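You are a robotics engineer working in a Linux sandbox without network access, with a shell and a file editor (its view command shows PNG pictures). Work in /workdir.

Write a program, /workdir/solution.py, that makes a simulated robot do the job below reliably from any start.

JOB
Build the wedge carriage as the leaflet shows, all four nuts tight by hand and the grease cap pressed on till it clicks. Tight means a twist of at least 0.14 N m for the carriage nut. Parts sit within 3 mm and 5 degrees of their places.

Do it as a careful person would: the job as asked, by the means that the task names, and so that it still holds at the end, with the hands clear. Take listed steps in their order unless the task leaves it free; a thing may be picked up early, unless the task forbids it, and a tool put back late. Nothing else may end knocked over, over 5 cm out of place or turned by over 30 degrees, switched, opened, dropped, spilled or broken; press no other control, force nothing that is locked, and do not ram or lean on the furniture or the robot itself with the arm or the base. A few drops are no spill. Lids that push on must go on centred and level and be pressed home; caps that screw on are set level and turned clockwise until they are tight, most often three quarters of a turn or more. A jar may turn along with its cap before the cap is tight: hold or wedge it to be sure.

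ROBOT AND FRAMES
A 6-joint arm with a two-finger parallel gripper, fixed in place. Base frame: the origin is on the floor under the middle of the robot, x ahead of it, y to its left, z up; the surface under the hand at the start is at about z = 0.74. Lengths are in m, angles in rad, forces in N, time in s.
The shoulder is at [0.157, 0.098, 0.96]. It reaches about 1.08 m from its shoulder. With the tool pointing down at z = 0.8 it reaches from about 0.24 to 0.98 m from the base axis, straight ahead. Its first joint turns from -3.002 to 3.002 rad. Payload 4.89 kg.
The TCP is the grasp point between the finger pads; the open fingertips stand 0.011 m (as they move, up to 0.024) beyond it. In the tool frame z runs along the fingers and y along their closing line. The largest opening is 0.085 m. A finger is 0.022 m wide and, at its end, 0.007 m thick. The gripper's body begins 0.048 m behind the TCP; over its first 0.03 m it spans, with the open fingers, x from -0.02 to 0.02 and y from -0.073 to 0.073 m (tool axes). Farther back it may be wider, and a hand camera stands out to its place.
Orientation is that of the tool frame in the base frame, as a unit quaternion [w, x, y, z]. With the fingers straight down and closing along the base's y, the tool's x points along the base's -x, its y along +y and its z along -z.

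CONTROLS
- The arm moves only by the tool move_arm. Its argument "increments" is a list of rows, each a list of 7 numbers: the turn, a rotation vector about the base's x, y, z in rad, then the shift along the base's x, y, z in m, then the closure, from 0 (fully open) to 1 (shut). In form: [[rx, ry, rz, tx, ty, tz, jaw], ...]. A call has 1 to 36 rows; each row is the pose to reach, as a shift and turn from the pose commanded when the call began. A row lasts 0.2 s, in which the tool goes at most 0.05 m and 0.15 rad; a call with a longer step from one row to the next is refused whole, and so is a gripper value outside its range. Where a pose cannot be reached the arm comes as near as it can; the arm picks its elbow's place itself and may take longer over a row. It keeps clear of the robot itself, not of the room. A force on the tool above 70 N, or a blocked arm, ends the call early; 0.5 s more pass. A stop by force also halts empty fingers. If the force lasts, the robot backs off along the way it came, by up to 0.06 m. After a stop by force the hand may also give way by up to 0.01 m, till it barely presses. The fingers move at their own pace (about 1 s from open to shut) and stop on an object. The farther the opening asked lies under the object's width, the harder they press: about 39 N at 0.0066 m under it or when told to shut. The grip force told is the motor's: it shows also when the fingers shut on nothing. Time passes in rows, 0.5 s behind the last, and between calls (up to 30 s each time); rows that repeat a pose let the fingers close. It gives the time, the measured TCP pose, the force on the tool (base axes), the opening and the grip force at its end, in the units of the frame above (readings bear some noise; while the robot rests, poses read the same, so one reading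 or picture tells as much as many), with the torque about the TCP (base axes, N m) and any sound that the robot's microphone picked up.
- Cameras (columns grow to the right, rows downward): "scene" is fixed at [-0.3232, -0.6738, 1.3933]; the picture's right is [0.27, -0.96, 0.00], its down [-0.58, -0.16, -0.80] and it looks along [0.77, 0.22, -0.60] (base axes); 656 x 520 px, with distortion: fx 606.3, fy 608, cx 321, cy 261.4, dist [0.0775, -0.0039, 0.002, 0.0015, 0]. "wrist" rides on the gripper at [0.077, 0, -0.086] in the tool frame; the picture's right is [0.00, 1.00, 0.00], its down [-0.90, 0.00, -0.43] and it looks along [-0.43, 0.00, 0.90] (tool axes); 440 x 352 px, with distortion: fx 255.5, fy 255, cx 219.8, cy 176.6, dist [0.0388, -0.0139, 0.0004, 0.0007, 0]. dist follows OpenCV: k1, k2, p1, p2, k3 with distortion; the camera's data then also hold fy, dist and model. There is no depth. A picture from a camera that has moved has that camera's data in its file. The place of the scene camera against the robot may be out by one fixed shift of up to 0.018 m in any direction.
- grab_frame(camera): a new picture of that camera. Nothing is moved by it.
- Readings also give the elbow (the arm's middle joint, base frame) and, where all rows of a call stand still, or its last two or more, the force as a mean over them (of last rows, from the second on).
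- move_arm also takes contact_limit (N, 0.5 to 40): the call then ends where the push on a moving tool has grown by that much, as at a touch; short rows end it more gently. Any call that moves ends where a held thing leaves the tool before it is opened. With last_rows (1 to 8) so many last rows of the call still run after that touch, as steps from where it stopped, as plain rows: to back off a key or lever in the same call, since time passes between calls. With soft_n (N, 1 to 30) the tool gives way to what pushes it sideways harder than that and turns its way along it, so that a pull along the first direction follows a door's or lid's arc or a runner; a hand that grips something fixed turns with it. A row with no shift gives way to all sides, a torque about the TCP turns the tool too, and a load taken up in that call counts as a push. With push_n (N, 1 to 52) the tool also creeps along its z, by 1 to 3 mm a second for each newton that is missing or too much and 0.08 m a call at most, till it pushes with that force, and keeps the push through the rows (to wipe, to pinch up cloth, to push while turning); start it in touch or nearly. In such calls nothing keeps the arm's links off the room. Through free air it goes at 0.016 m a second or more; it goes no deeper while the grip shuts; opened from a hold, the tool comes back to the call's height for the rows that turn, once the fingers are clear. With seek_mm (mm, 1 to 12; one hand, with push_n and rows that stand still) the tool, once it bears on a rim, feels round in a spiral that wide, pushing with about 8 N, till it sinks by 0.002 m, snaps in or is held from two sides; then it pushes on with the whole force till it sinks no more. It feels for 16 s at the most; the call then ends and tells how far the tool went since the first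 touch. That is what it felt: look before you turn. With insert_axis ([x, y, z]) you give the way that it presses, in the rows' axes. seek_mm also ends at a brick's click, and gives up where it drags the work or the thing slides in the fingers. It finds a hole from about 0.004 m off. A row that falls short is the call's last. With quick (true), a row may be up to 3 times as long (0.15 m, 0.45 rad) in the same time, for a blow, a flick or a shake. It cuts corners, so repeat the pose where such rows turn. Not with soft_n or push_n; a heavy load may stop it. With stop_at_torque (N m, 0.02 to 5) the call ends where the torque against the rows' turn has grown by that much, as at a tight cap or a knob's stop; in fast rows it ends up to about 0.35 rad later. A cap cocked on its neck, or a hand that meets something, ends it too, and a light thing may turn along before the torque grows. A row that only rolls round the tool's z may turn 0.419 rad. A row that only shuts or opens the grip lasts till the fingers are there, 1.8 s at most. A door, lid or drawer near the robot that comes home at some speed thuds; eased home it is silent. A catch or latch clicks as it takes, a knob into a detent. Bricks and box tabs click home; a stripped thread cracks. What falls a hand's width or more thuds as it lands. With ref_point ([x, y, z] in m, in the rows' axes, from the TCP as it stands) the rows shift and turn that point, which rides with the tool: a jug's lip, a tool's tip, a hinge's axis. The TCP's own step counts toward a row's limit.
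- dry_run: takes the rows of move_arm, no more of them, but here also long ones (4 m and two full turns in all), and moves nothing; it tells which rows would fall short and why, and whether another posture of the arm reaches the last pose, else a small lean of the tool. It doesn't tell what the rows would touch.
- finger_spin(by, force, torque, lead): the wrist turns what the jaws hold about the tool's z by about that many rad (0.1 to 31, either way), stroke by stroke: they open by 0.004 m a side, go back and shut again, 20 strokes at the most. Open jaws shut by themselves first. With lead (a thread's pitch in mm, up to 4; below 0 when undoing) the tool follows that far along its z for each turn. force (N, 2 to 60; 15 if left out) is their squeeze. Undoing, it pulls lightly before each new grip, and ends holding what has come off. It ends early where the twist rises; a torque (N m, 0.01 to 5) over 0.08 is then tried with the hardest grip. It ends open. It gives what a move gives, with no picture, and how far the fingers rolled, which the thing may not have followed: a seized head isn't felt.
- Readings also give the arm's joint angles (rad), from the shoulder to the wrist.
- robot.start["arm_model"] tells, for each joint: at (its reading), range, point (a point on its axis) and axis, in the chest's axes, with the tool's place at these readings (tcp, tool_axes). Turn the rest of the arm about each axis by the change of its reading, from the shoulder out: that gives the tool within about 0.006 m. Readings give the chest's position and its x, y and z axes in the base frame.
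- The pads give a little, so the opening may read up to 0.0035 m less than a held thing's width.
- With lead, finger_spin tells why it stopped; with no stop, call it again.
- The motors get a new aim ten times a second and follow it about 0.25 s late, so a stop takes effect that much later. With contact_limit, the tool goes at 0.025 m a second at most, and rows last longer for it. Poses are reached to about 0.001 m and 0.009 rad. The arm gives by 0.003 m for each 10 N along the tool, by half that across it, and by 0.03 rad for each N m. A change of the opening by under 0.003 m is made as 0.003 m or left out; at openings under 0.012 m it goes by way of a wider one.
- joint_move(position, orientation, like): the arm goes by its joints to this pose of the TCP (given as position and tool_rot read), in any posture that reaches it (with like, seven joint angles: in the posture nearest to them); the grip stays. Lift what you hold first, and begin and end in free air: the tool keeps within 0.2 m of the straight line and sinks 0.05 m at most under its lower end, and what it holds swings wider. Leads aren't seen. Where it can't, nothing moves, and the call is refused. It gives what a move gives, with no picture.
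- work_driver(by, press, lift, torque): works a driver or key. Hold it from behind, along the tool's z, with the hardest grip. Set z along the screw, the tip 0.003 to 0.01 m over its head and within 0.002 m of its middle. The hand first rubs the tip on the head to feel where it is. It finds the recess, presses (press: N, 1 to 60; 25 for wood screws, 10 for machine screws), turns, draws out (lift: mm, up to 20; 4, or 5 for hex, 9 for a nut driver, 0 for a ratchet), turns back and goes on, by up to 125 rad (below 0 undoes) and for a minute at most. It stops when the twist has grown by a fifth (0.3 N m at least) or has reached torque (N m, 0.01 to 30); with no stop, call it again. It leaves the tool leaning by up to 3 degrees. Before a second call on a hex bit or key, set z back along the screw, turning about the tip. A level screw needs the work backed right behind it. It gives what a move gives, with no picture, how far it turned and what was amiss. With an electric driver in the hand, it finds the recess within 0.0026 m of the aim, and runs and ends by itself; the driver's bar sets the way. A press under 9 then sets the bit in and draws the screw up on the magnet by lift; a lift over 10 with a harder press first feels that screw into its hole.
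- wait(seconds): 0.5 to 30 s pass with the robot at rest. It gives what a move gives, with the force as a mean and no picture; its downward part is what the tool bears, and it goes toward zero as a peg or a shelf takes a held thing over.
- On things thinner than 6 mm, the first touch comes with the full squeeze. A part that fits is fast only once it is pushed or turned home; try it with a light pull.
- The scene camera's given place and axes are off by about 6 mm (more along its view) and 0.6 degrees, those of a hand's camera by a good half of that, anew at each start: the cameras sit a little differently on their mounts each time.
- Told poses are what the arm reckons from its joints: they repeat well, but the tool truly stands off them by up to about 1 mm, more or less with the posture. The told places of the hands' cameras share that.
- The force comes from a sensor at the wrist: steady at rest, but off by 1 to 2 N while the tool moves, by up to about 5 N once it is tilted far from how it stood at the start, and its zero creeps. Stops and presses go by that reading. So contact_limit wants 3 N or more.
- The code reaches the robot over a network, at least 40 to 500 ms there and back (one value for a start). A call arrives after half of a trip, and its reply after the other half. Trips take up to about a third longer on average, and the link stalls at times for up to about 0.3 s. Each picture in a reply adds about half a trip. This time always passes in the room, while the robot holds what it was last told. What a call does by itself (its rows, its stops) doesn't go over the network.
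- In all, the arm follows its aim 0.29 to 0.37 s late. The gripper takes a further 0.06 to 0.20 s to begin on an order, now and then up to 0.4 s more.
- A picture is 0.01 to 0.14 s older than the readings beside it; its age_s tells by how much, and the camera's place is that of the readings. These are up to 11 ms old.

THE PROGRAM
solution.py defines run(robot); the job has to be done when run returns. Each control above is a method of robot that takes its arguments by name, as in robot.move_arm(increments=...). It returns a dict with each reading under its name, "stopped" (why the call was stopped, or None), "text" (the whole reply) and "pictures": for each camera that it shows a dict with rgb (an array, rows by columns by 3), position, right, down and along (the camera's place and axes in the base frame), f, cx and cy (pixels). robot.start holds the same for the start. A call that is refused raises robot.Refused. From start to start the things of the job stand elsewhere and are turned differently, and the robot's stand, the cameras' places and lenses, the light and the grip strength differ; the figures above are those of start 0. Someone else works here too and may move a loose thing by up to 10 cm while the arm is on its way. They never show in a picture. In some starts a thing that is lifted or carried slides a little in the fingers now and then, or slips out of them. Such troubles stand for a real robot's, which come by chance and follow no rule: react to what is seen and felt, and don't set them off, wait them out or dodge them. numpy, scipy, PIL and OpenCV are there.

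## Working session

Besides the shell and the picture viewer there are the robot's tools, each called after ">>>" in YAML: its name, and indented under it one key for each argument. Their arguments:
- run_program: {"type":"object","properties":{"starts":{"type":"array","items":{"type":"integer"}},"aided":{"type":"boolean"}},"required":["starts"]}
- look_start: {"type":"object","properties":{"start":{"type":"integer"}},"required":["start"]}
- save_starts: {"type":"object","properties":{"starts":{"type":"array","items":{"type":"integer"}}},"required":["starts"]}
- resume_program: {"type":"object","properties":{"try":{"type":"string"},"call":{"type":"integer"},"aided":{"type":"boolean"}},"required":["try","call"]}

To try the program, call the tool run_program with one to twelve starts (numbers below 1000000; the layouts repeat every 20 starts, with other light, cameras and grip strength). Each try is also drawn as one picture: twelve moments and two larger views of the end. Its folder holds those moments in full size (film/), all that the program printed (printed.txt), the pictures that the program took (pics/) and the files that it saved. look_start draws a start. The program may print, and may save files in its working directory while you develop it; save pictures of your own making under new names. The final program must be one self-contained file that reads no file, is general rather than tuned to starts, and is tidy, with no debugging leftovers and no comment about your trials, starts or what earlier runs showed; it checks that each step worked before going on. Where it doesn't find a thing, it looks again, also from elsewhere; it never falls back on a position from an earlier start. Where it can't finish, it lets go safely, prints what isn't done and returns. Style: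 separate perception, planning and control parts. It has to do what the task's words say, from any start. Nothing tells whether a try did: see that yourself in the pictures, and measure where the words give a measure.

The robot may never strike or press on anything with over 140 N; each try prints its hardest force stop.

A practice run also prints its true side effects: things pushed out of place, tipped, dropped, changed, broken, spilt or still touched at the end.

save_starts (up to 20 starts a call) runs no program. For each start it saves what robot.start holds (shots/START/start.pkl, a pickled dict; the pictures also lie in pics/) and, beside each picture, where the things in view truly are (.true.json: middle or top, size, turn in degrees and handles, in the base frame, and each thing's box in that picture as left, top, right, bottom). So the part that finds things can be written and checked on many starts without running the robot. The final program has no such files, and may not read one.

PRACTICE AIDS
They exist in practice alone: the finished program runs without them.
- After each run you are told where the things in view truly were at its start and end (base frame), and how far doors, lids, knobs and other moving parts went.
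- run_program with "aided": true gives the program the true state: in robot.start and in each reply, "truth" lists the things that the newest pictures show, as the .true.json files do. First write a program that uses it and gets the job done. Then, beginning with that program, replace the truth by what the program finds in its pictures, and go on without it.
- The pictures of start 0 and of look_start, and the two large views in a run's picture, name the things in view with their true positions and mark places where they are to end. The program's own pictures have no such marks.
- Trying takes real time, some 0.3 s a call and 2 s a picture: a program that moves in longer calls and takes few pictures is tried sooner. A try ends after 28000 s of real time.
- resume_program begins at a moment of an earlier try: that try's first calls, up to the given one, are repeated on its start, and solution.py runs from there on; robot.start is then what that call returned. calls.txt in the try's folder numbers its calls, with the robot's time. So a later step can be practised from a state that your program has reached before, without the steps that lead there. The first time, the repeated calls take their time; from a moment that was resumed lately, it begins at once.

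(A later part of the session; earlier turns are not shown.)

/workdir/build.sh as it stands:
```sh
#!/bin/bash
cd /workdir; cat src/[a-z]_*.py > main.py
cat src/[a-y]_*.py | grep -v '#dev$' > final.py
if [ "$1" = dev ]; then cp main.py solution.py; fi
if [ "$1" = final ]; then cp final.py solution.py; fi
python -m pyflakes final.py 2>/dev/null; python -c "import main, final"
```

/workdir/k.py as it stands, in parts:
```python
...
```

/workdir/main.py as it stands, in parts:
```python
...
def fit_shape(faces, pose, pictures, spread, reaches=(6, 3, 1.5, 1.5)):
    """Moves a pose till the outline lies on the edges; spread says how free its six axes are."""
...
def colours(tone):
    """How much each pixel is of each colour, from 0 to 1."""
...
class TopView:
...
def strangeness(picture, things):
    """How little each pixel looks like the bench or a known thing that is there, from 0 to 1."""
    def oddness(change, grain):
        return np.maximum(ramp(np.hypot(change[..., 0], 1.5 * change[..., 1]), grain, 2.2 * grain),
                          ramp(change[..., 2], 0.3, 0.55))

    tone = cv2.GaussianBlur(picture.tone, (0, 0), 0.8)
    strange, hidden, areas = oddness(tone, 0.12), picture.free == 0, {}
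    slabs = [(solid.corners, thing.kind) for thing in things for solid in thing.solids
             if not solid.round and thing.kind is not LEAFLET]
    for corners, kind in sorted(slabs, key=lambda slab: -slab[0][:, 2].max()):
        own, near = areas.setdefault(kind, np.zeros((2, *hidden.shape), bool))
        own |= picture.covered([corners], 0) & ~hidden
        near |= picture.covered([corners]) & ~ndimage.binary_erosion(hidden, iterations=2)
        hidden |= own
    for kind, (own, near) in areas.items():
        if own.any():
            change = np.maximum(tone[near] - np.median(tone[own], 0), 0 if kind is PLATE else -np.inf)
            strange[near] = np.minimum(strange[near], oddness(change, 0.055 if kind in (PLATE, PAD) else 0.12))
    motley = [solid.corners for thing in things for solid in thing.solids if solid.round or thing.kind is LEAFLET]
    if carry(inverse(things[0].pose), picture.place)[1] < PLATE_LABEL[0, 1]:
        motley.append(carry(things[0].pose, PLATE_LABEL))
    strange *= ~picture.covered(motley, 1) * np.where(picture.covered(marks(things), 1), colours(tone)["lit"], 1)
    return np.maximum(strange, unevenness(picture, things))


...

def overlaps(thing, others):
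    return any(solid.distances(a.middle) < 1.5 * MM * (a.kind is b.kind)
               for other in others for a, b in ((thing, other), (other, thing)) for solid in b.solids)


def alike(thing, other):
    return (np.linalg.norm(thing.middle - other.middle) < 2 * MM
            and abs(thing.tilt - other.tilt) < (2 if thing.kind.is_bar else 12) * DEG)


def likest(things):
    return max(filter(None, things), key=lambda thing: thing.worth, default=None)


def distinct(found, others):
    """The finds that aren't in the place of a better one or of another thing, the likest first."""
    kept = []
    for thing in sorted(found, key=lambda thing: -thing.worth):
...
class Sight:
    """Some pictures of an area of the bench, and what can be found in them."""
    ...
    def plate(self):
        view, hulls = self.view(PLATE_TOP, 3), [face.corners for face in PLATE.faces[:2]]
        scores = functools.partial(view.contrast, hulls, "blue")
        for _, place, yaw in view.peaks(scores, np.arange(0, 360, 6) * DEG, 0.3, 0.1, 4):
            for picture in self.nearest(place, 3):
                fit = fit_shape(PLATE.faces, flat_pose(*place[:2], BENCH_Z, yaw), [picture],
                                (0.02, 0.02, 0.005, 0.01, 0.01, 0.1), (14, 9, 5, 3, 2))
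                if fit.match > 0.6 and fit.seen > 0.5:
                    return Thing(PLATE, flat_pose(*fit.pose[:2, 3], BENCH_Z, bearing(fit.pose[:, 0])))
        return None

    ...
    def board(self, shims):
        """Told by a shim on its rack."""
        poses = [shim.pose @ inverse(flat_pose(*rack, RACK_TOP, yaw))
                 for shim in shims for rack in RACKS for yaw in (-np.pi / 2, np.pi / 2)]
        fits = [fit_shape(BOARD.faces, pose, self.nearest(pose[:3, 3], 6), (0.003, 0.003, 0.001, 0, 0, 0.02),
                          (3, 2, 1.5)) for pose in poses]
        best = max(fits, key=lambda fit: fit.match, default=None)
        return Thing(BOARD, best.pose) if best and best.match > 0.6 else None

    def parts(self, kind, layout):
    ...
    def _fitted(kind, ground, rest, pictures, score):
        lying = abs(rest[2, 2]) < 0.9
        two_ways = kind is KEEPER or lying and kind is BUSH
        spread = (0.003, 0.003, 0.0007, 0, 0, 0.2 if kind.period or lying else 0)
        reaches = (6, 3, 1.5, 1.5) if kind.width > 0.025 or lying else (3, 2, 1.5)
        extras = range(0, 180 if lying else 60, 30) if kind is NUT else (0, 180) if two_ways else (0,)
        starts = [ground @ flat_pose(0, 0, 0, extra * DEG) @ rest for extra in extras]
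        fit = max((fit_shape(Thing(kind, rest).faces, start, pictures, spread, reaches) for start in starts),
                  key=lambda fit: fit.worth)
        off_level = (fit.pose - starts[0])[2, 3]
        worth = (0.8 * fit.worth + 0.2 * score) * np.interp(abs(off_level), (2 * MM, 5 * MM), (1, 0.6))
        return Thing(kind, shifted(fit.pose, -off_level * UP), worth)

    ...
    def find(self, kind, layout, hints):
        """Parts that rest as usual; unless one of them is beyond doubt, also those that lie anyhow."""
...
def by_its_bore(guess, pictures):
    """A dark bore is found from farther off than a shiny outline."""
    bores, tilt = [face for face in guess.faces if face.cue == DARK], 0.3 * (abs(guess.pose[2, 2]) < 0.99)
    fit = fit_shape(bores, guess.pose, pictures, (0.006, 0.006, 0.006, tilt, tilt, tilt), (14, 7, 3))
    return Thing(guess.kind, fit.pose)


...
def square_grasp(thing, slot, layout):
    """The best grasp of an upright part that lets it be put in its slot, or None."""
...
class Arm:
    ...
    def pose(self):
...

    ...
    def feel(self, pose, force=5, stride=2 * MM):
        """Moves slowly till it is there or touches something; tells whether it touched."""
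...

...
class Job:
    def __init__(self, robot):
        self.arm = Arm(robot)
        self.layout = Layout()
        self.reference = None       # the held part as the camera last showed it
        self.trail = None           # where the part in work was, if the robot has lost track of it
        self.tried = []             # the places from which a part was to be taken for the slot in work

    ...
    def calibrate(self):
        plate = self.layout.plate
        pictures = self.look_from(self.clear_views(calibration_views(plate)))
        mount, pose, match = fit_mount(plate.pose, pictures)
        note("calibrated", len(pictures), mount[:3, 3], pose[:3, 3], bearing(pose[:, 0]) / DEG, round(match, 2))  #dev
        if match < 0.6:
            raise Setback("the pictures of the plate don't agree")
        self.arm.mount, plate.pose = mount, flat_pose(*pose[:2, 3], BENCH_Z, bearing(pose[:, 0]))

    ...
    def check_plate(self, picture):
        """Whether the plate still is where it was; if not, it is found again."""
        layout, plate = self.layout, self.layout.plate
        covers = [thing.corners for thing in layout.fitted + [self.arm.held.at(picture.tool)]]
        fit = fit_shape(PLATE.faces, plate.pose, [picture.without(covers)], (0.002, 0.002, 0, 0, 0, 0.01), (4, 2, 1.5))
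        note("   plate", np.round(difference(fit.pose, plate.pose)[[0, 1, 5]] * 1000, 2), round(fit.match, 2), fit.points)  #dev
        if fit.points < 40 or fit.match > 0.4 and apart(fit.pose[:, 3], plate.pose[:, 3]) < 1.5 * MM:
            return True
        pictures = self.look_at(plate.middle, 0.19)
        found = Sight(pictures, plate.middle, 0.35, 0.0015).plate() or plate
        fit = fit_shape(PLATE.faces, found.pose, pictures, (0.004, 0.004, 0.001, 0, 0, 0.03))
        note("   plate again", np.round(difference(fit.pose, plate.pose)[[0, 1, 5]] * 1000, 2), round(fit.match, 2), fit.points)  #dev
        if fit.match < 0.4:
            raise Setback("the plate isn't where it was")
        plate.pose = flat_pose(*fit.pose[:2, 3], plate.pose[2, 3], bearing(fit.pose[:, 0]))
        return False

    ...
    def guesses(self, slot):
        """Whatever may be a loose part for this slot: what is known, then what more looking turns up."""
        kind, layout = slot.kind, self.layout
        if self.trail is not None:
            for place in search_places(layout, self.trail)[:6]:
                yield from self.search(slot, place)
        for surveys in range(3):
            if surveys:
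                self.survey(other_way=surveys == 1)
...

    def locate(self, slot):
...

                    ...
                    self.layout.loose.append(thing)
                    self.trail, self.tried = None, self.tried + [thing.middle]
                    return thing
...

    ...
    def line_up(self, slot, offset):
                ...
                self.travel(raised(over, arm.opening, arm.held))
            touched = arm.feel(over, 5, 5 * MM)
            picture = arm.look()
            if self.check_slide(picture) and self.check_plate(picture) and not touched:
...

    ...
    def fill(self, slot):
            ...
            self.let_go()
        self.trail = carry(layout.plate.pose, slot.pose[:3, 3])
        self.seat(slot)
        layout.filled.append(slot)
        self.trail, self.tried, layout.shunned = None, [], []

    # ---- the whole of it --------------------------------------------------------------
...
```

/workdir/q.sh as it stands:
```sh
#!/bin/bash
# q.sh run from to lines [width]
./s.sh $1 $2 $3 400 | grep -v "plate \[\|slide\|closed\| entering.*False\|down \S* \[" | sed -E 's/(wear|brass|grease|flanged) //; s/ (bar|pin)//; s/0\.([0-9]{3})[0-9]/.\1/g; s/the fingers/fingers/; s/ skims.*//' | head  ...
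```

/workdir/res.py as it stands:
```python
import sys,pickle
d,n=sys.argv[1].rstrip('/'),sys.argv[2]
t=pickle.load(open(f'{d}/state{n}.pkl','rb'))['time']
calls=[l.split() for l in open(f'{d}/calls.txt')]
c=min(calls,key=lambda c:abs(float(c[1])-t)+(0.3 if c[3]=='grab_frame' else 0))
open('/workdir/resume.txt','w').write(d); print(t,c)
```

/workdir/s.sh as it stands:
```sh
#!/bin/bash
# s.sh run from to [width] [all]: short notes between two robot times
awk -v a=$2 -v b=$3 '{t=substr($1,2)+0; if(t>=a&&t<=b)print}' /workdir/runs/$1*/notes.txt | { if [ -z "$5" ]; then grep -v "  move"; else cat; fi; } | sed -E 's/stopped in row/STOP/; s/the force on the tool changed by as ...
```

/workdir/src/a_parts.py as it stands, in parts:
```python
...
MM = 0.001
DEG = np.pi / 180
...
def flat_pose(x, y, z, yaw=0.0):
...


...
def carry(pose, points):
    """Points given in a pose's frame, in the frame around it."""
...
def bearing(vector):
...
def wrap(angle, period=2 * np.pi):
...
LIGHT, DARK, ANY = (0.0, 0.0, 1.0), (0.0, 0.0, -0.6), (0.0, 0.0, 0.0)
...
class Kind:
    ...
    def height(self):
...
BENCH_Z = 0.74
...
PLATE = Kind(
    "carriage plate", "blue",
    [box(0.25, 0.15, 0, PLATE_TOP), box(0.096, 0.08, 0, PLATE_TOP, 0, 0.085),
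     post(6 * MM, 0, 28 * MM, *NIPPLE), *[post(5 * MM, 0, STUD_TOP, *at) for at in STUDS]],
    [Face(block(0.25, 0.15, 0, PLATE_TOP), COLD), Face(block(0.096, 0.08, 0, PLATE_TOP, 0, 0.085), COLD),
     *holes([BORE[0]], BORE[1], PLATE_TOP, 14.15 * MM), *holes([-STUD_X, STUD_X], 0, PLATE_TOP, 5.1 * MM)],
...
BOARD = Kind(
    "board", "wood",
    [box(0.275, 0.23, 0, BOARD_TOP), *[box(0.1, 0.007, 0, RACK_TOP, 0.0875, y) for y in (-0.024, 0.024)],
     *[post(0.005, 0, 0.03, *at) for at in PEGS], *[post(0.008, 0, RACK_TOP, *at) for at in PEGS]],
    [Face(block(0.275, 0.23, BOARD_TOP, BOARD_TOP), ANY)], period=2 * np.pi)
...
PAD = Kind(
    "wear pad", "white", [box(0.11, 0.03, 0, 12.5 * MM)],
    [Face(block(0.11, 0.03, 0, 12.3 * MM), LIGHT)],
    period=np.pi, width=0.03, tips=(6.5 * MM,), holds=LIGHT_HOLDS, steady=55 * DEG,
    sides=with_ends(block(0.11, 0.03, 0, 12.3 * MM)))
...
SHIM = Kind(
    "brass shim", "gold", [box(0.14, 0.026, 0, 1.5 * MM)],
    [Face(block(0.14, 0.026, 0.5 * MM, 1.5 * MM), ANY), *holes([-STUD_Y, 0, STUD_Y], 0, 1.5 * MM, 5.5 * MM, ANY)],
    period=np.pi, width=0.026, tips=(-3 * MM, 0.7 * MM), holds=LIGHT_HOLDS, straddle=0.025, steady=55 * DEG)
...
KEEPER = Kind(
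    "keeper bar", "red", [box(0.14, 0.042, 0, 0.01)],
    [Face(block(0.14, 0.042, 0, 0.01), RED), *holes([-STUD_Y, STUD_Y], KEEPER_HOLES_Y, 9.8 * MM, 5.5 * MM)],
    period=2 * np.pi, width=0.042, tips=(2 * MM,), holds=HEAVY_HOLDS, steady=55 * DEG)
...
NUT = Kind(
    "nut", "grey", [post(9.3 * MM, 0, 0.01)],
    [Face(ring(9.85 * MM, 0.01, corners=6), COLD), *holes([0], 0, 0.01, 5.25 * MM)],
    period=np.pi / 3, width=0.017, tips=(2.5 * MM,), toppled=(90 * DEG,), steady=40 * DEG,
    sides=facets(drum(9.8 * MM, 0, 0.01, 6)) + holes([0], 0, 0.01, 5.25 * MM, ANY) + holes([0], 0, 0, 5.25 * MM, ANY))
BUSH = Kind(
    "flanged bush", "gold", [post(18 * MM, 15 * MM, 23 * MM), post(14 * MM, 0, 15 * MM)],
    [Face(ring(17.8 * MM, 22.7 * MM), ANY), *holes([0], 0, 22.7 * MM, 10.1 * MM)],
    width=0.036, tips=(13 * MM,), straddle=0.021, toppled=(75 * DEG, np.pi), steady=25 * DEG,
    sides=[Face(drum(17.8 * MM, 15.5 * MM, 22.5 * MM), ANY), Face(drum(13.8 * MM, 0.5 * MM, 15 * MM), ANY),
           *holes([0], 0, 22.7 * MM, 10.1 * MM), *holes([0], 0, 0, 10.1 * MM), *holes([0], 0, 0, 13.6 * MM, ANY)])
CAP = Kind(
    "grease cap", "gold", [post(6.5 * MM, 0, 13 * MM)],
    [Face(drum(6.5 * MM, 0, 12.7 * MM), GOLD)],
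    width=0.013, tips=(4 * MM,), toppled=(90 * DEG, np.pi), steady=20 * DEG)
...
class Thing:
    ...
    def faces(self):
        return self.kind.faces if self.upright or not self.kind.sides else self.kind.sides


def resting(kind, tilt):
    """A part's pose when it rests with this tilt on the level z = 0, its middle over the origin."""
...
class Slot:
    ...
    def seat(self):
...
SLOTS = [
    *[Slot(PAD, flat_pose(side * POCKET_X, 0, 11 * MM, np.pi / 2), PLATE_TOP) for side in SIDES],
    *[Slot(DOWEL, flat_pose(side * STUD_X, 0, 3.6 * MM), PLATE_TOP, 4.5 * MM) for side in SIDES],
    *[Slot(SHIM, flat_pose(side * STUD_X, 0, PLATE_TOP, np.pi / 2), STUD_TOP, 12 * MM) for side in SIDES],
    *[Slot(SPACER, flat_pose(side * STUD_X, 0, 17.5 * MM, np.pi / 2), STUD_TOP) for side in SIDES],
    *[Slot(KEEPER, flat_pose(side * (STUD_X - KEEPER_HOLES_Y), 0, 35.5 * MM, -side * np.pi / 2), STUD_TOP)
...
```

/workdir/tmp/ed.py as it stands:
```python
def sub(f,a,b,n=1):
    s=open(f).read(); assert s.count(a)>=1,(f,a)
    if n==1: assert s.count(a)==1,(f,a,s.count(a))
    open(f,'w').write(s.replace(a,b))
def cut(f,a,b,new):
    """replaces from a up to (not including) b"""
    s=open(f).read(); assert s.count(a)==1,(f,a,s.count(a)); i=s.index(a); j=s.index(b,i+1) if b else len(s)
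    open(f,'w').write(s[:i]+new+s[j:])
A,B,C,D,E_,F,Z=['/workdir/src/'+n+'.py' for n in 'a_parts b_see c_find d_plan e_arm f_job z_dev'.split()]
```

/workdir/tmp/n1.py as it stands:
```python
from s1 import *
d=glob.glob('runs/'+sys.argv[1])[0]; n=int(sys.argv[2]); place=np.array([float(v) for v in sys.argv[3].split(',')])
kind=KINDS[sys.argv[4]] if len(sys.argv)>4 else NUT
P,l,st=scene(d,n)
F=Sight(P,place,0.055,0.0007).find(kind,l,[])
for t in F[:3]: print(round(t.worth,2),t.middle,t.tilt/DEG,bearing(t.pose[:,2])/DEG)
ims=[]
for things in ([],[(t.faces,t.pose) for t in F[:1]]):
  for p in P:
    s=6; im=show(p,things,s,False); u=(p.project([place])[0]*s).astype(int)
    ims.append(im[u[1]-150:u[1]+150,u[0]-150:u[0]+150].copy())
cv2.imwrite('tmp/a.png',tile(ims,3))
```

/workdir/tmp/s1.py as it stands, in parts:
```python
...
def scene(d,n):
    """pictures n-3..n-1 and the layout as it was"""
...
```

```bash
cd /workdir/tmp && python - <<'E'
from ed import *
sub(F,'''        self.tried = []             # the places''','''        self.begun = False          # whether it may have been left in its slot
        self.tried = []             # the places''')
sub(F,'''        kind, layout = slot.kind, self.layout
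        if self.trail is not None:
''','''        kind, layout = slot.kind, self.layout
        if self.begun:
            yield Thing(kind, layout.plate.pose @ slot.pose)
        if self.trail is not None:
''')
sub(F,'''                    self.trail, self.tried = None, self.tried + [thing.middle]''','''                    self.trail, self.begun, self.tried = None, False, self.tried + [thing.middle]''')
sub(F,'''            touched = arm.feel(over, 5, 5 * MM)
''','''            self.begun = True
            touched = arm.feel(over, 5, 5 * MM)
''')
sub(F,'''        self.trail = carry(layout.plate.pose, slot.pose[:3, 3])
        self.seat(slot)
        layout.filled.append(slot)
        self.trail, self.tried, layout.shunned = None, [], []
''','''        self.trail = carry(layout.plate.pose, slot.pose[:3, 3])
        self.seat(slot)
        layout.filled.append(slot)
        self.trail, self.begun, self.tried, layout.shunned = None, False, [], []
''')
sub(B,'''    motley = [solid.corners for thing''','''    strange = np.minimum(strange * (1 - colours(tone)["red"] * areas.get(KEEPER, (0, 0))[1]),
                         np.where(seams, cv2.morphologyEx(strange, cv2.MORPH_OPEN, np.ones((5, 5))), 1))
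    motley = [solid.corners for thing''')
sub(B,'''    for kind, (own, near) in areas.items():
        if own.any():
''','''    seams = np.zeros_like(hidden)
    for kind, (own, near) in areas.items():
        if own.any():
            seams |= ndimage.binary_dilation(own, iterations=3) & ~ndimage.binary_erosion(own, iterations=3)
''')
E
cd ..; ./build.sh; python tmp/s1.py 026_start335:281 026_start335:284 026_start337:337 026_start337:340
```

```text
(no output)
```

View /workdir/tmp/a.png

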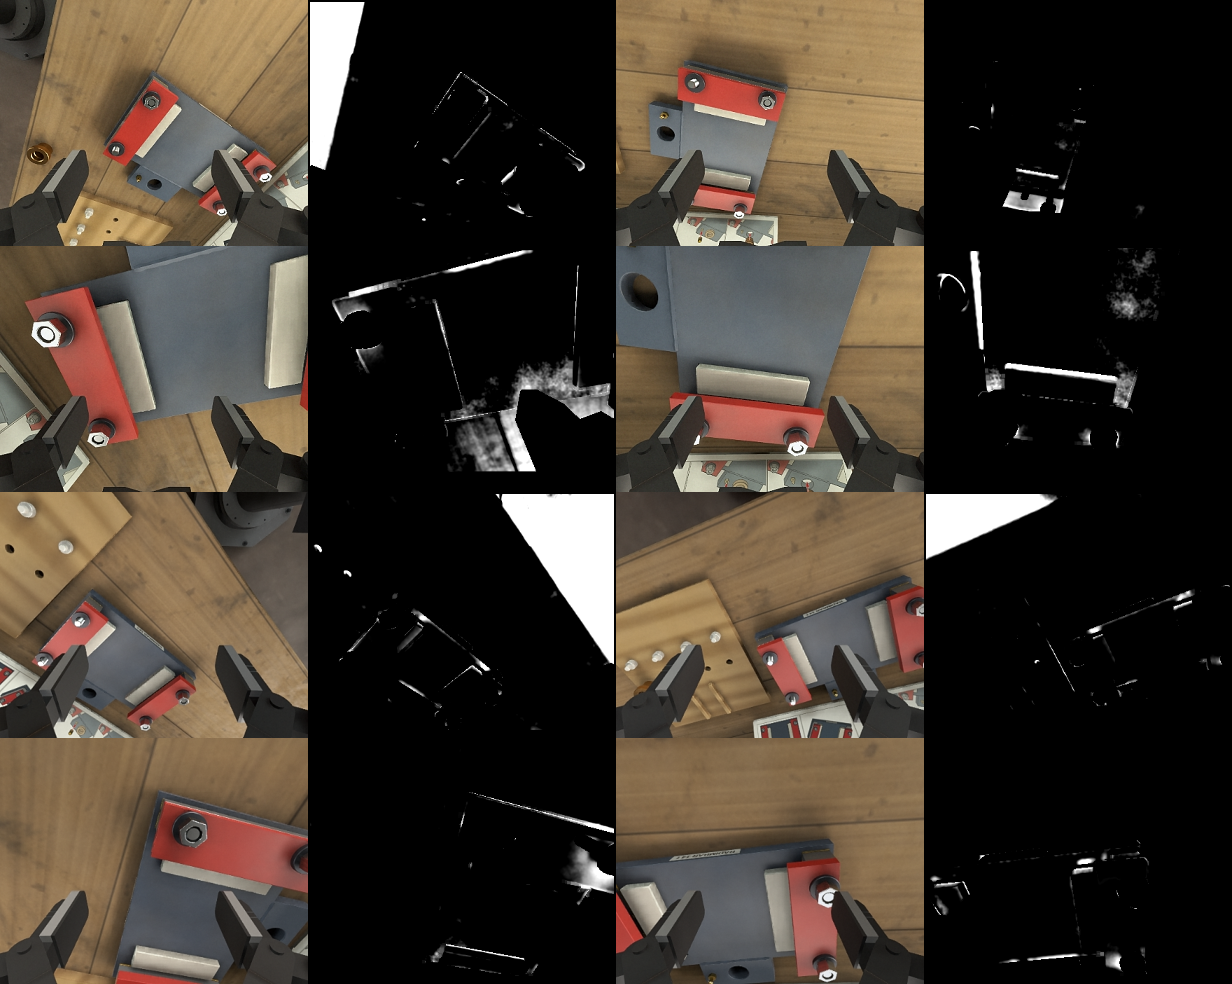

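```bash
cd /workdir/tmp && python - <<'E'
from ed import *
cut(B,'''    seams = np.zeros_like(hidden)''','''    motley = [solid.corners for thing''','''    seams = np.zeros_like(hidden)
    for kind, (own, near) in areas.items():
        if own.any():
            seams |= ndimage.binary_dilation(own, iterations=3) & ~ndimage.binary_erosion(own, iterations=3)
            change = np.maximum(tone[near] - np.median(tone[own], 0), 0 if kind is PLATE else -np.inf)
            odd = oddness(change, 0.055 if kind in (PLATE, PAD) else 0.12)
            strange[near] = np.minimum(strange[near], odd * (1 - colours(tone[near])["red"] * (kind is KEEPER)))
    strange[seams] = cv2.morphologyEx(strange, cv2.MORPH_OPEN, np.ones((5, 5)))[seams]
''')
E
cd ..; ./build.sh; ./q.sh 026_start336 1103 2532 60 190 | grep -v "^\S* \S* \(nut\|cap\|bush\|washer\|keeper\|spacer\) "
```

```text
[1103s p139] touch True 0.33 [0.9 0.8 0.4]
[1103s p139] SLOT 5 shim real 1173 cpu 148
[1117s p142] search shim 0.08 0.97@0(.303,-.740,.762) 0.58@0(.303,-.740,.754) TRUE (.304,-.741,.763)@0
[1129s p142] reached [ 0.5 -0.3 0.1 -6.7 -4.8 0.6] [ 0.1 1.1 -0.5]
[1131s p143] picked shim w 0.026 at [-0.15 -0.62 20.05] fit [ 0.1 -0.3 -0.6 0.1 -4.4 0.1] 0.96 257 shift 1.1
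[1140s p143] DROP shim 2.00@49(.339,-.590,.844)
[1140s p143] SETBACK the shim has slipped out of fingers 
[1153s p146] search shim 0.19 0.92@0(.331,-.619,.754) 0.55@0(.331,-.619,.762) TRUE (.331,-.619,.755)@0 (.515,-.390,.757)@180
[1164s p149] search shim 0.08 0.90@0(.331,-.619,.754) 0.53@0(.331,-.619,.762) TRUE (.331,-.619,.755)@0
[1164s p149] rearrange shim dragging (array([ .331, -.619, .779]), array([ 0.009 , -.015, 0. ]))
[1179s p149] dragged [ 8. -15. -5.] of [ 9. -16. 0.] [-3.2 4.5 12.9]
[1193s p152] search shim 0.08 0.89@0(.339,-.634,.754) 0.53@0(.339,-.634,.762) TRUE (.339,-.634,.755)@0
[1193s p152] rearrange shim dragging None
[1193s p152] rearrange shim regrasp None
[1193s p152] SETBACK the shim can't be taken where it lies 
[1205s p155] search shim 0.08 0.88@0(.339,-.634,.754) 0.52@0(.339,-.634,.762) TRUE (.339,-.634,.755)@0
[1205s p155] rearrange shim dragging None
[1205s p155] rearrange shim regrasp None
[1205s p155] SETBACK the shim can't be taken where it lies 
[1217s p158] search shim 0.08 0.91@0(.339,-.634,.754) 0.53@0(.339,-.634,.762) TRUE (.339,-.634,.755)@0
[1217s p158] rearrange shim regrasp None
[1217s p158] rearrange shim dragging None
[1217s p158] SETBACK the shim can't be taken where it lies 
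[1229s p161] search shim 0.08 0.90@0(.339,-.634,.754) 0.53@0(.339,-.634,.762) TRUE (.339,-.634,.755)@0
[1229s p161] rearrange shim dragging None
[1229s p161] rearrange shim regrasp None
[1229s p161] SETBACK the shim can't be taken where it lies 
[1241s p164] search shim 0.08 0.88@0(.339,-.634,.754) 0.52@0(.339,-.634,.762) TRUE (.339,-.634,.755)@0
[1241s p164] rearrange shim dragging None
[1241s p164] rearrange shim regrasp None
[1241s p164] SETBACK the shim can't be taken where it lies 
[1253s p167] search shim 0.08 0.91@0(.339,-.634,.754) 0.53@0(.339,-.634,.762) TRUE (.339,-.634,.755)@0
[1253s p167] rearrange shim regrasp None
[1253s p167] rearrange shim dragging None
[1253s p167] SETBACK the shim can't be taken where it lies 
[1265s p170] search shim 0.08 0.90@0(.339,-.634,.754) 0.53@0(.339,-.634,.762) TRUE (.339,-.634,.755)@0
[1265s p170] rearrange shim dragging None
[1265s p170] rearrange shim regrasp None
[1265s p170] SETBACK the shim can't be taken where it lies 
[1277s p173] search shim 0.08 0.89@0(.339,-.634,.754) 0.52@0(.339,-.634,.762) TRUE (.339,-.634,.755)@0
[1277s p173] rearrange shim dragging None
[1277s p173] rearrange shim regrasp None
[1277s p173] SETBACK the shim can't be taken where it lies 
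[1288s p176] search shim 0.08 0.90@0(.339,-.634,.754) 0.53@0(.339,-.634,.762) TRUE (.339,-.634,.755)@0
[1288s p176] rearrange shim regrasp None
[1288s p176] rearrange shim dragging None
[1288s p176] SETBACK the shim can't be taken where it lies 
[1300s p179] search shim 0.08 0.90@0(.339,-.634,.754) 0.53@0(.339,-.634,.762) TRUE (.339,-.634,.755)@0
[1311s p182] search shim 0.19 0.90@0(.339,-.634,.754) 0.54@0(.339,-.634,.762) TRUE (.339,-.634,.755)@0
[1322s p185] search shim 0.08 0.90@0(.339,-.634,.754) 0.53@0(.339,-.634,.762) TRUE (.339,-.634,.755)@0
[1322s p185] rearrange shim dragging None
[1322s p185] rearrange shim regrasp None
[1322s p185] SETBACK the shim can't be taken where it lies 
[1333s p188] search shim 0.08 0.90@0(.339,-.634,.754) 0.53@0(.339,-.634,.762) TRUE (.339,-.634,.755)@0
[1344s p191] search shim 0.19 0.90@0(.339,-.634,.754) 0.54@0(.339,-.634,.762) TRUE (.339,-.634,.755)@0
[1355s p194] search shim 0.08 0.91@0(.339,-.634,.754) 0.54@0(.339,-.634,.762) TRUE (.339,-.634,.755)@0
[1365s p197] search shim 0.08 0.92@0(.339,-.634,.754) 0.54@0(.339,-.634,.762) TRUE (.339,-.634,.755)@0
[1426s p220] shim 0.95(0.339,-0.634,0.755) 0.55(0.339,-0.634,0.763) 0.34(0.359,-0.707,0.755)
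```

```bash
cd /workdir && python k.py runs/026_start336 149,150,151 1 3; ./q.sh 026_start336 1474 2532 70 170 | grep -v "^\S* \S* \(nut\|cap\|bush\|washer\|keeper\|spacer\) " | head -48
```

```text
[1474s p229] search shim 0.08 0.91@0(.339,-.634,.754) 0.53@0(.339,-.634,.762) TRUE (.339,-.634,.755)@0
[1474s p229] rearrange shim dragging None
[1474s p229] rearrange shim regrasp None
[1474s p229] SETBACK the shim can't be taken where it lies 
[1474s p229] FAILED 5 shim
[1474s p229] SLOT 18 bush real 1549 cpu 200
[1486s p232] search bush 0.06 0.71@75(.387,-.628,.756) TRUE (.387,-.628,.756)@75
[1486s p232] rearrange bush regrasp w36 open50 lean10 roll-0 mid[-3. 0. 17.] -> lean55 roll0 tilt10 low-2.9 at[ 0.472 -0.668]
[1510s p232] reached [ 0.2 0.5 -0.4 2.2 2. 0.5] [ 1.1 1.3 -0.1]
[1524s p232] set down [ 0.1 -0. 3. -1.4 -2.3 1.2] [1.8 2.5 1.2] 2.00@10(.482,-.661,.753)
[1539s p235] search bush 0.06 0.84@0(.482,-.662,.751) TRUE (.481,-.662,.751)@0
[1549s p235] reached [ 0. -0.2 0.4 -1. -1.7 1.7] [1. 0.3 0.3]
[1551s p236] picked bush w .034 at [ 0.12 -0.01 24.8 ] fit [ 1.5 -0.1 -2.6 0. 0. 0. ] 0.77 137 shift 1.0
[1561s p236] DROP bush 2.00@40(.512,-.553,.829)
[1561s p236] SETBACK the bush has slipped out of fingers 
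[1572s p239] search bush 0.19 0.78@180(.579,-.581,.751) TRUE (.579,-.582,.751)@180
[1594s p242] search bush 0.06 0.79@178(.580,-.582,.750) TRUE (.579,-.582,.751)@180
[1594s p242] rearrange bush regrasp w36 open50 lean30 roll0 mid[ 4. 0. 15.] -> lean45 roll0 tilt107 low-3.8 at[ 0.644 -0.522]
[1616s p242] reached [ 0. -0. 0.4 -1.9 -3.6 1.3] [0.7 0.5 0. ]
[1631s p242] set down [-0. -0. 4. 3.8 -0.5 -0.4] [1.2 0.5 1.4] 2.00@107(.630,-.526,.760)
[1646s p245] search bush 0.06 0.60@75(.645,-.525,.756) TRUE (.647,-.525,.756)@75
[1646s p245] rearrange bush regrasp w36 open50 lean20 roll0 mid[10. -0. 22.] -> lean45 roll0 tilt10 low-4.0 at[ 0.642 -0.518]
[1666s p245] reached [ 0.4 -0.3 -0.1 5.3 -0.3 -0.5] [0.4 1.2 0.8]
[1669s p245] SETBACK the bush isn't between fingers as it should be 
[1682s p248] search bush 0.06 0.51@74(.647,-.525,.756) TRUE (.647,-.525,.756)@75
[1702s p251] search bush 0.19 0.67@75(.646,-.525,.756) TRUE (.647,-.525,.756)@75
[1721s p254] search bush 0.06 0.55@75(.645,-.526,.756) TRUE (.647,-.525,.756)@75
[1794s p277] shim 0.91(0.339,-0.634,0.755) 0.55(0.339,-0.634,0.763) 0.33(0.359,-0.707,0.755)
[1872s p300] shim 0.93(0.340,-0.634,0.755) 0.54(0.340,-0.634,0.763) 0.32(0.359,-0.707,0.755)
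[1901s p303] search bush 0.19 0.45@75(.326,-.579,.756) 0.40@75(.354,-.667,.770) TRUE (.647,-.525,.756)@75
[1920s p306] search bush 0.06 TRUE 
[1930s p309] search bush 0.06 TRUE 
[1942s p312] search bush 0.19 0.53@73(.647,-.525,.756) TRUE (.647,-.525,.756)@75
[1962s p315] search bush 0.06 0.51@75(.645,-.526,.756) TRUE (.647,-.525,.756)@75
[1984s p318] search bush 0.19 TRUE 
[1999s p321] search bush 0.19 0.42@75(.193,-.815,.756) 0.41@0(.206,-.798,.765) TRUE 
[2011s p324] search bush 0.06 TRUE 
[2020s p327] search bush 0.06 TRUE 
[2032s p330] search bush 0.19 TRUE 
[2047s p333] search bush 0.19 0.63@74(.646,-.525,.757) TRUE (.647,-.525,.756)@75
[2070s p336] search bush 0.06 0.51@75(.645,-.526,.756) TRUE (.647,-.525,.756)@75
[2070s p336] rearrange bush regrasp w36 open50 lean20 roll0 mid[ 2. -0. 22.] -> lean45 roll0 tilt10 low-4.0 at[ 0.64 -0.499]
[2090s p336] reached [-0.5 0.5 -0.5 -1.2 1.5 1.2] [1.2 1.1 0.5]
[2093s p336] SETBACK the bush isn't between fingers as it should be 
[2106s p339] search bush 0.06 0.55@75(.645,-.527,.756) TRUE (.646,-.527,.756)@75
[2126s p342] search bush 0.19 0.56@75(.645,-.528,.756) TRUE (.646,-.527,.756)@75
[2145s p345] search bush 0.06 0.51@73(.645,-.527,.756) TRUE (.646,-.527,.756)@75
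[2217s p368] shim 0.92(0.339,-0.634,0.755) 0.54(0.339,-0.634,0.763) 0.33(0.359,-0.707,0.755)
```

View /workdir/tmp/a.png

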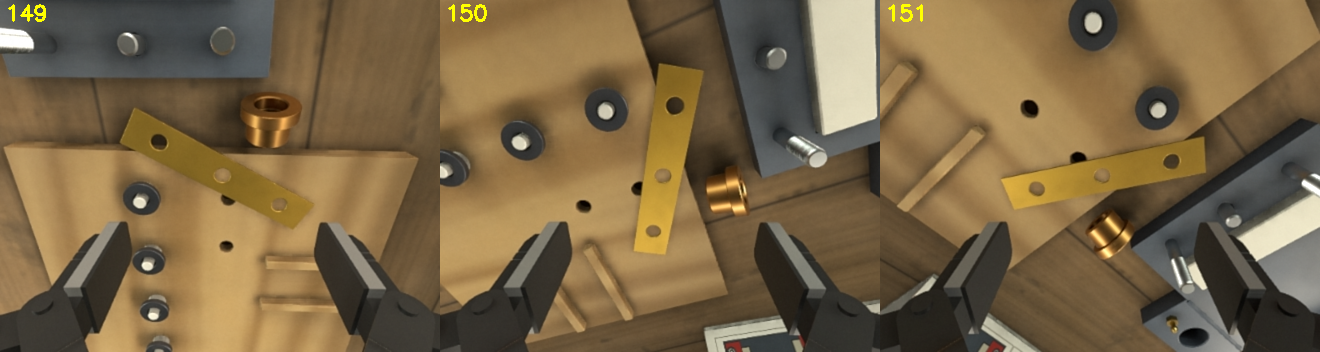

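```bash
cd /workdir && cat > tmp/p2.py <<'E'
from s1 import *
P,l,st=scene('runs/026_start336',152)
print(l.board.pose[:3,3], l.plate.pose[:3,3])
t=Sight(P,np.array([.339,-.634,.755]),0.11,0.0007).find(SHIM,l,[])[0]; print(t.pose[:3,3]); l.loose.append(t)
print(square_grasp(t,SLOTS[5],l))
l.board.pose[2,3]=BENCH_Z
print(square_grasp(t,SLOTS[5],l))
for f in glob.glob('runs/02[46]*/state0.pkl'):
    st=pickle.load(open(f,'rb')); print(f[14:17],np.round((st['fixed'][1][1][2,3]-BENCH_Z)*1000,2) if st['fixed'][1] else None,np.round((st['fixed'][0][1][2,3]-BENCH_Z)*1000,2),end=' | ')
E
python tmp/p2.py; python tmp/n1.py 026_start336 245 0.646,-0.525,0.756 "flanged bush"; ./s.sh 026_start336 1660 1670 200 all | grep closed;  ./s.sh 026_start336 2085 2095 200 all | grep closed
```

```text
[ 0.2623 -0.6971  0.7405] [ 0.4387 -0.4671  0.7402]
[ 0.3398 -0.6344  0.754 ]
None
Grasp(tool=array([[-0.2395,  0.9656,  0.1013,  0.34  ],
       [ 0.8894,  0.26  , -0.376 , -0.6353],
       [-0.3894, -0.    , -0.9211,  0.7809],
       [ 0.    ,  0.    ,  0.    ,  1.    ]]), width=0.026, opening=0.034, merit=np.float64(0.003954449943753885), skims=True)
334 -0.68 -0.85 | 328 -0.39 -0.15 | 323 -0.26 0.05 | 336 0.49 0.25 | 339 0.39 -0.05 | 331 -0.84 -1.25 | 333 -0.15 -0.25 | 322 -0.32 -0.25 | 330 -0.06 -0.05 | 326 0.6 -0.05 | 335 -0.25 -0.05 | 337 0.05 -0.05 | 346 -0.21 -0.35 | 324 -0.01 0.15 | 0.6 [ 0.6451 -0.5257  0.7565] 75.00000000000001 -47.95552432434879
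0.12 [ 0.635  -0.5201  0.7795] 87.56271096346428 29.26383582961817
[1667s p245] closed 0.0293 of 0.036
[2092s p336] closed 0.0293 of 0.036
```

View /workdir/tmp/a.png

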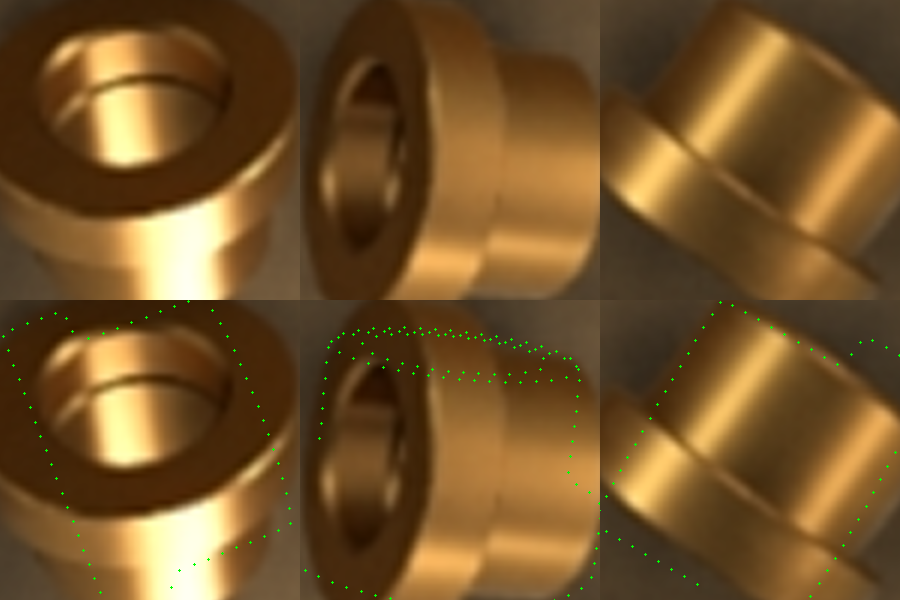

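```bash
cd /workdir/tmp && python - <<'E'
from ed import *
sub(C,'''(0.003, 0.003, 0.001, 0, 0, 0.02),
                          (3, 2, 1.5)) for pose in poses]
        best = max(fits, key=lambda fit: fit.match, default=None)
        return Thing(BOARD, best.pose) if best and best.match > 0.6 else None
''','''(0.003, 0.003, 0.001, 0, 0, 0.02),
                          (3, 2, 1.5)) for pose in poses]
        best = max(fits, key=lambda fit: fit.match, default=None)
        return Thing(BOARD, on_bench(best.pose)) if best and best.match > 0.6 else None
''')
sub(C,'''Thing(PLATE, flat_pose(*fit.pose[:2, 3], BENCH_Z, bearing(fit.pose[:, 0])))''','''Thing(PLATE, on_bench(fit.pose))''')
sub(C,'''def overlaps(''','''def on_bench(pose, z=BENCH_Z):
    """The same place and turn, level at the bench's height."""
    return flat_pose(*pose[:2, 3], z, bearing(pose[:, 0]))


def overlaps(''')
sub(F,'''mount, flat_pose(*pose[:2, 3], BENCH_Z, bearing(pose[:, 0]))''','''mount, on_bench(pose)''')
sub(F,'''flat_pose(*fit.pose[:2, 3], plate.pose[2, 3], bearing(fit.pose[:, 0]))''','''on_bench(fit.pose, plate.pose[2, 3])''')
E
cd ..; ./build.sh; cat > tmp/n4.py <<'E'
from s1 import *
import re
cases=[]
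for f in sorted(glob.glob('runs/02[46]*/notes.txt')):
    for line in open(f):
        m=re.match(r'\[(\d+)s p(\d+)\]\s+search flanged bush 0.06 (.*)TRUE (\([^)]*\))@(\d+)',line)
        if m and 70<int(m[5])<80 and abs(eval(m[4])[2]-0.756)<0.002: cases.append((f[:-10],int(m[2]),np.array(eval(m[4]))))
rest=resting(BUSH,75*DEG); faces=Thing(BUSH,rest).faces
for d,n,at in cases[::2]:
    P,l,st=scene(d,n)
    t=(Sight(P,at,0.055,0.0007).find(BUSH,l,[]) or [None])[0]
    R=[]
    for yaw in np.arange(0,360,15)*DEG:
        f=fit_shape(faces,flat_pose(*at[:2],BENCH_Z,yaw)@rest,P,(0.003,0.003,0.0007,0,0,0.2),(10,6,3,1.5,1.5))
        R.append((round(f.worth,2),round(f.match,2),round(f.worst,2),round(bearing(f.pose[:,2])/DEG)))
    b=max(R); o=max(r for r in R if abs(wrap(r[3]-b[3],360))>30)
    print(d[-3:],n,'found',t and (round(t.worth,2),round(bearing(t.pose[:,2])/DEG)),'best',b,'other',o,'basin',sum(abs(wrap(r[3]-b[3],360))<6 for r in R))
E
python tmp/n4.py | sed 's/np.float64//g'; cat tmp/ev_before.txt
```

```text
322 298 found ((0.71), 67) best ((0.71), 0.8, (0.49), 67) other ((0.32), 0.39, (0.16), -60) basin 4
328 192 found ((0.64), -69) best ((0.64), 0.74, (0.42), -69) other ((0.41), 0.49, (0.24), 30) basin 4
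333 447 found ((0.69), 178) best ((0.7), 0.82, (0.41), 178) other ((0.36), 0.43, (0.19), -92) basin 4
330 342 found ((0.63), 169) best ((0.61), 0.74, (0.3), 170) other ((0.36), 0.41, (0.25), 53) basin 4
335 560 found ((0.74), 111) best ((0.8), 0.82, (0.75), 111) other ((0.44), 0.53, (0.23), 44) basin 4
336 245 found ((0.6), -47) best ((0.58), 0.76, (0.16), -149) other ((0.36), 0.39, (0.27), -31) basin 4
336 254 found ((0.55), -41) best ((0.53), 0.69, (0.16), -148) other ((0.38), 0.4, (0.34), 149) basin 4
336 336 found ((0.51), -148) best ((0.51), 0.68, (0.13), -147) other ((0.35), 0.36, (0.31), 148) basin 4
336 345 found ((0.5), -35) best ((0.55), 0.71, (0.16), -141) other ((0.32), 0.38, (0.19), -22) basin 4
336 406 found ((0.53), -35) best ((0.55), 0.72, (0.16), -141) other ((0.33), 0.41, (0.15), -25) basin 4
337 586 found ((0.72), -85) best ((0.75), 0.84, (0.54), -84) other ((0.33), 0.37, (0.23), 34) basin 4
337 605 found ((0.67), -118) best ((0.7), 0.83, (0.4), -118) other ((0.35), 0.37, (0.3), -2) basin 5
346 609 found ((0.59), -95) best ((0.6), 0.72, (0.33), -95) other ((0.44), 0.46, (0.39), 169) basin 4
```

```bash
cd /workdir/tmp && python - <<'E'
from ed import *
cut(C,'def alike(','def likest(','''def alike(thing, other):
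    """Whether two finds of a kind lie at the same place in the same way."""
    kind = thing.kind
    _, across, axis = (thing.pose * other.pose)[:3, :3].sum(0)
    if kind.is_bar:
        parallel = min(across if kind is KEEPER else abs(across), abs(axis)) > np.cos(2.5 * DEG)
    else:
        parallel = (abs(axis) if kind.reversible or kind is CAP else axis) > np.cos(12 * DEG)
    return parallel and np.linalg.norm(thing.middle - other.middle) < 2 * MM


''')
sub(A,'''        return self.kind.faces if self.upright or not self.kind.sides else self.kind.sides
''','''        """What shows of it as it lies. Light falls into a level hole."""
        faces = self.kind.faces if self.upright or not self.kind.sides else self.kind.sides
        return [replace(face, cue=ANY) if face.cue == DARK and abs(self.pose[2, 2]) < 0.5 else face for face in faces]
''')
sub(C,'''[face for face in guess.faces if face.cue == DARK]''','''[face for face in BUSH.sides if face.cue == DARK]''')
sub(C,'''        two_ways = kind is KEEPER or lying and kind is BUSH
''','')
sub(C,'''        extras = range(0, 180 if lying else 60, 30) if kind is NUT else (0, 180) if two_ways else (0,)
''','''        doubtful = {NUT: range(0, 180, 30), BUSH: range(0, 360, 45)} if lying else {NUT: (0, 30), KEEPER: (0, 180)}
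''')
sub(C,'''for extra in extras]''','''for extra in doubtful.get(kind, (0,))]''')
E
cd ..; ./build.sh; python tmp/n4.py | sed 's/np.float64//g'; cat tmp/ev_before.txt; nproc
```

```text
322 298 found ((0.75), 67) best ((0.73), 0.82, (0.52), 67) other ((0.39), 0.41, (0.34), 110) basin 4
328 192 found ((0.76), -69) best ((0.72), 0.8, (0.53), -69) other ((0.54), 0.54, (0.52), -34) basin 4
333 447 found ((0.85), 178) best ((0.84), 0.89, (0.73), 178) other ((0.46), 0.46, (0.45), 87) basin 3
330 342 found ((0.75), 169) best ((0.67), 0.77, (0.42), 170) other ((0.44), 0.44, (0.42), 71) basin 4
335 560 found ((0.81), 112) best ((0.82), 0.86, (0.74), 111) other ((0.57), 0.61, (0.47), 44) basin 4
336 245 found ((0.82), -149) best ((0.77), 0.85, (0.57), -149) other ((0.44), 0.46, (0.38), -24) basin 4
336 254 found ((0.73), -148) best ((0.69), 0.77, (0.52), -147) other ((0.43), 0.46, (0.36), -28) basin 4
336 336 found ((0.72), -147) best ((0.65), 0.74, (0.44), -147) other ((0.5), 0.52, (0.44), -35) basin 4
336 345 found ((0.66), -141) best ((0.72), 0.78, (0.56), -142) other ((0.46), 0.47, (0.43), -23) basin 4
336 406 found ((0.71), -141) best ((0.76), 0.81, (0.64), -142) other ((0.46), 0.48, (0.42), -19) basin 4
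337 586 found ((0.76), -86) best ((0.77), 0.85, (0.58), -84) other ((0.43), 0.44, (0.4), 150) basin 4
337 605 found ((0.79), -118) best ((0.81), 0.87, (0.65), -118) other ((0.47), 0.48, (0.43), 152) basin 4
346 609 found ((0.68), -95) best ((0.69), 0.77, (0.5), -95) other ((0.49), 0.49, (0.48), 114) basin 4
2
```

```bash
cd /workdir && ./build.sh dev; python res.py runs/026_start337 16; cat tmp/ev_before.txt
```

```text
2455.9 ['1066', '2455.9', 's', 'move_arm']
```

>>> resume_program:
  try: "026_start337"
  call: 1066

```text
start 337: the program ran to its end; ended at 4886 s after 997 calls; force stops 1, the hardest at 70 N; side effects: none; picture: runs/028_start337/film.png
truly, at the start (base frame, m): carriage plate middle [0.416, -0.472, 0.769], turned -131.0 degrees; wear pad middle [0.621, -0.244, 0.746], turned -39.0 degrees; dowel pin middle [0.347, -0.346, 0.754], turned -177.0 degrees; brass shim middle [0.214, -0.66, 0.763], turned -45.0 degrees; spacer bar middle [0.472, -0.241, 0.749], turned -152.0 degrees; keeper bar middle [0.696, -0.349, 0.745], turned 61.0 degrees; thick washer middle [0.197, -0.524, 0.764], turned -135.0 degrees; thick washer middle [0.158, -0.564, 0.764], turned -135.0 degrees; wear pad middle [0.702, -0.099, 0.746], turned 55.0 degrees; dowel pin middle [0.249, -0.757, 0.754], turned 146.0 degrees; brass shim middle [0.252, -0.698, 0.763], turned -45.0 degrees; spacer bar middle [0.522, -0.169, 0.749], turned -137.0 degrees; keeper bar middle [0.562, -0.04, 0.745], turned 144.0 degrees; thick washer middle [0.118, -0.603, 0.764], turned -135.0 degrees; thick washer middle [0.078, -0.643, 0.764], turned -135.0 degrees; flanged bush middle [0.117, -0.687, 0.765], turned 152.0 degrees
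truly, at the end (base frame, m): carriage plate middle [0.416, -0.472, 0.769], turned -131.0 degrees; wear pad middle [0.444, -0.401, 0.757], turned -131.0 degrees; spacer bar middle [0.326, -0.537, 0.766], turned -131.0 degrees; keeper bar middle [0.463, -0.38, 0.78], turned 49.0 degrees; thick washer middle [0.431, -0.342, 0.787], turned 152.0 degrees; thick washer middle [0.504, -0.405, 0.787], turned -58.0 degrees; wear pad middle [0.35, -0.51, 0.757], turned 49.0 degrees; spacer bar middle [0.468, -0.374, 0.766], turned 49.0 degrees; keeper bar middle [0.332, -0.531, 0.78], turned -132.0 degrees; thick washer middle [0.29, -0.505, 0.787], turned -80.0 degrees; thick washer middle [0.362, -0.568, 0.787], turned 70.0 degrees; flanged bush middle [0.255, -0.779, 0.751], turned 160.0 degrees; carriage nut middle [0.432, -0.342, 0.795], turned -74.0 degrees; carriage nut middle [0.504, -0.405, 0.795], turned -18.0 degrees; carriage nut middle [0.134, -0.503, 0.749], turned 26.0 degrees; carriage nut middle [0.29, -0.505, 0.795], turned 105.0 degrees
the nut has slipped out of the fingers
the fingers met something beside the nut
the fingers met something beside the nut
the fingers met something beside the nut
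the fingers met something beside the nut
the fingers met something beside the nut
the fingers met something beside the nut
the nut has shifted in the fingers
the nut has slipped out of the fingers
the fingers met something beside the nut
the fingers met something beside the nut
the fingers met something beside the nut
the fingers met something beside the nut
the arm was stopped on its way: stopped in row 3: the held thing left the tool; the commanded pose is now the measured one
the fingers met something beside the nut
the fingers met something beside the nut
the nut's top isn't where it seems to be
the fingers met something beside the nut
the fingers met something beside the nut
the fingers met something beside the nut
the fingers met something beside the nut
the fingers met something beside the nut
the fingers met something beside the nut
Not done: nut, flanged bush, grease cap
```

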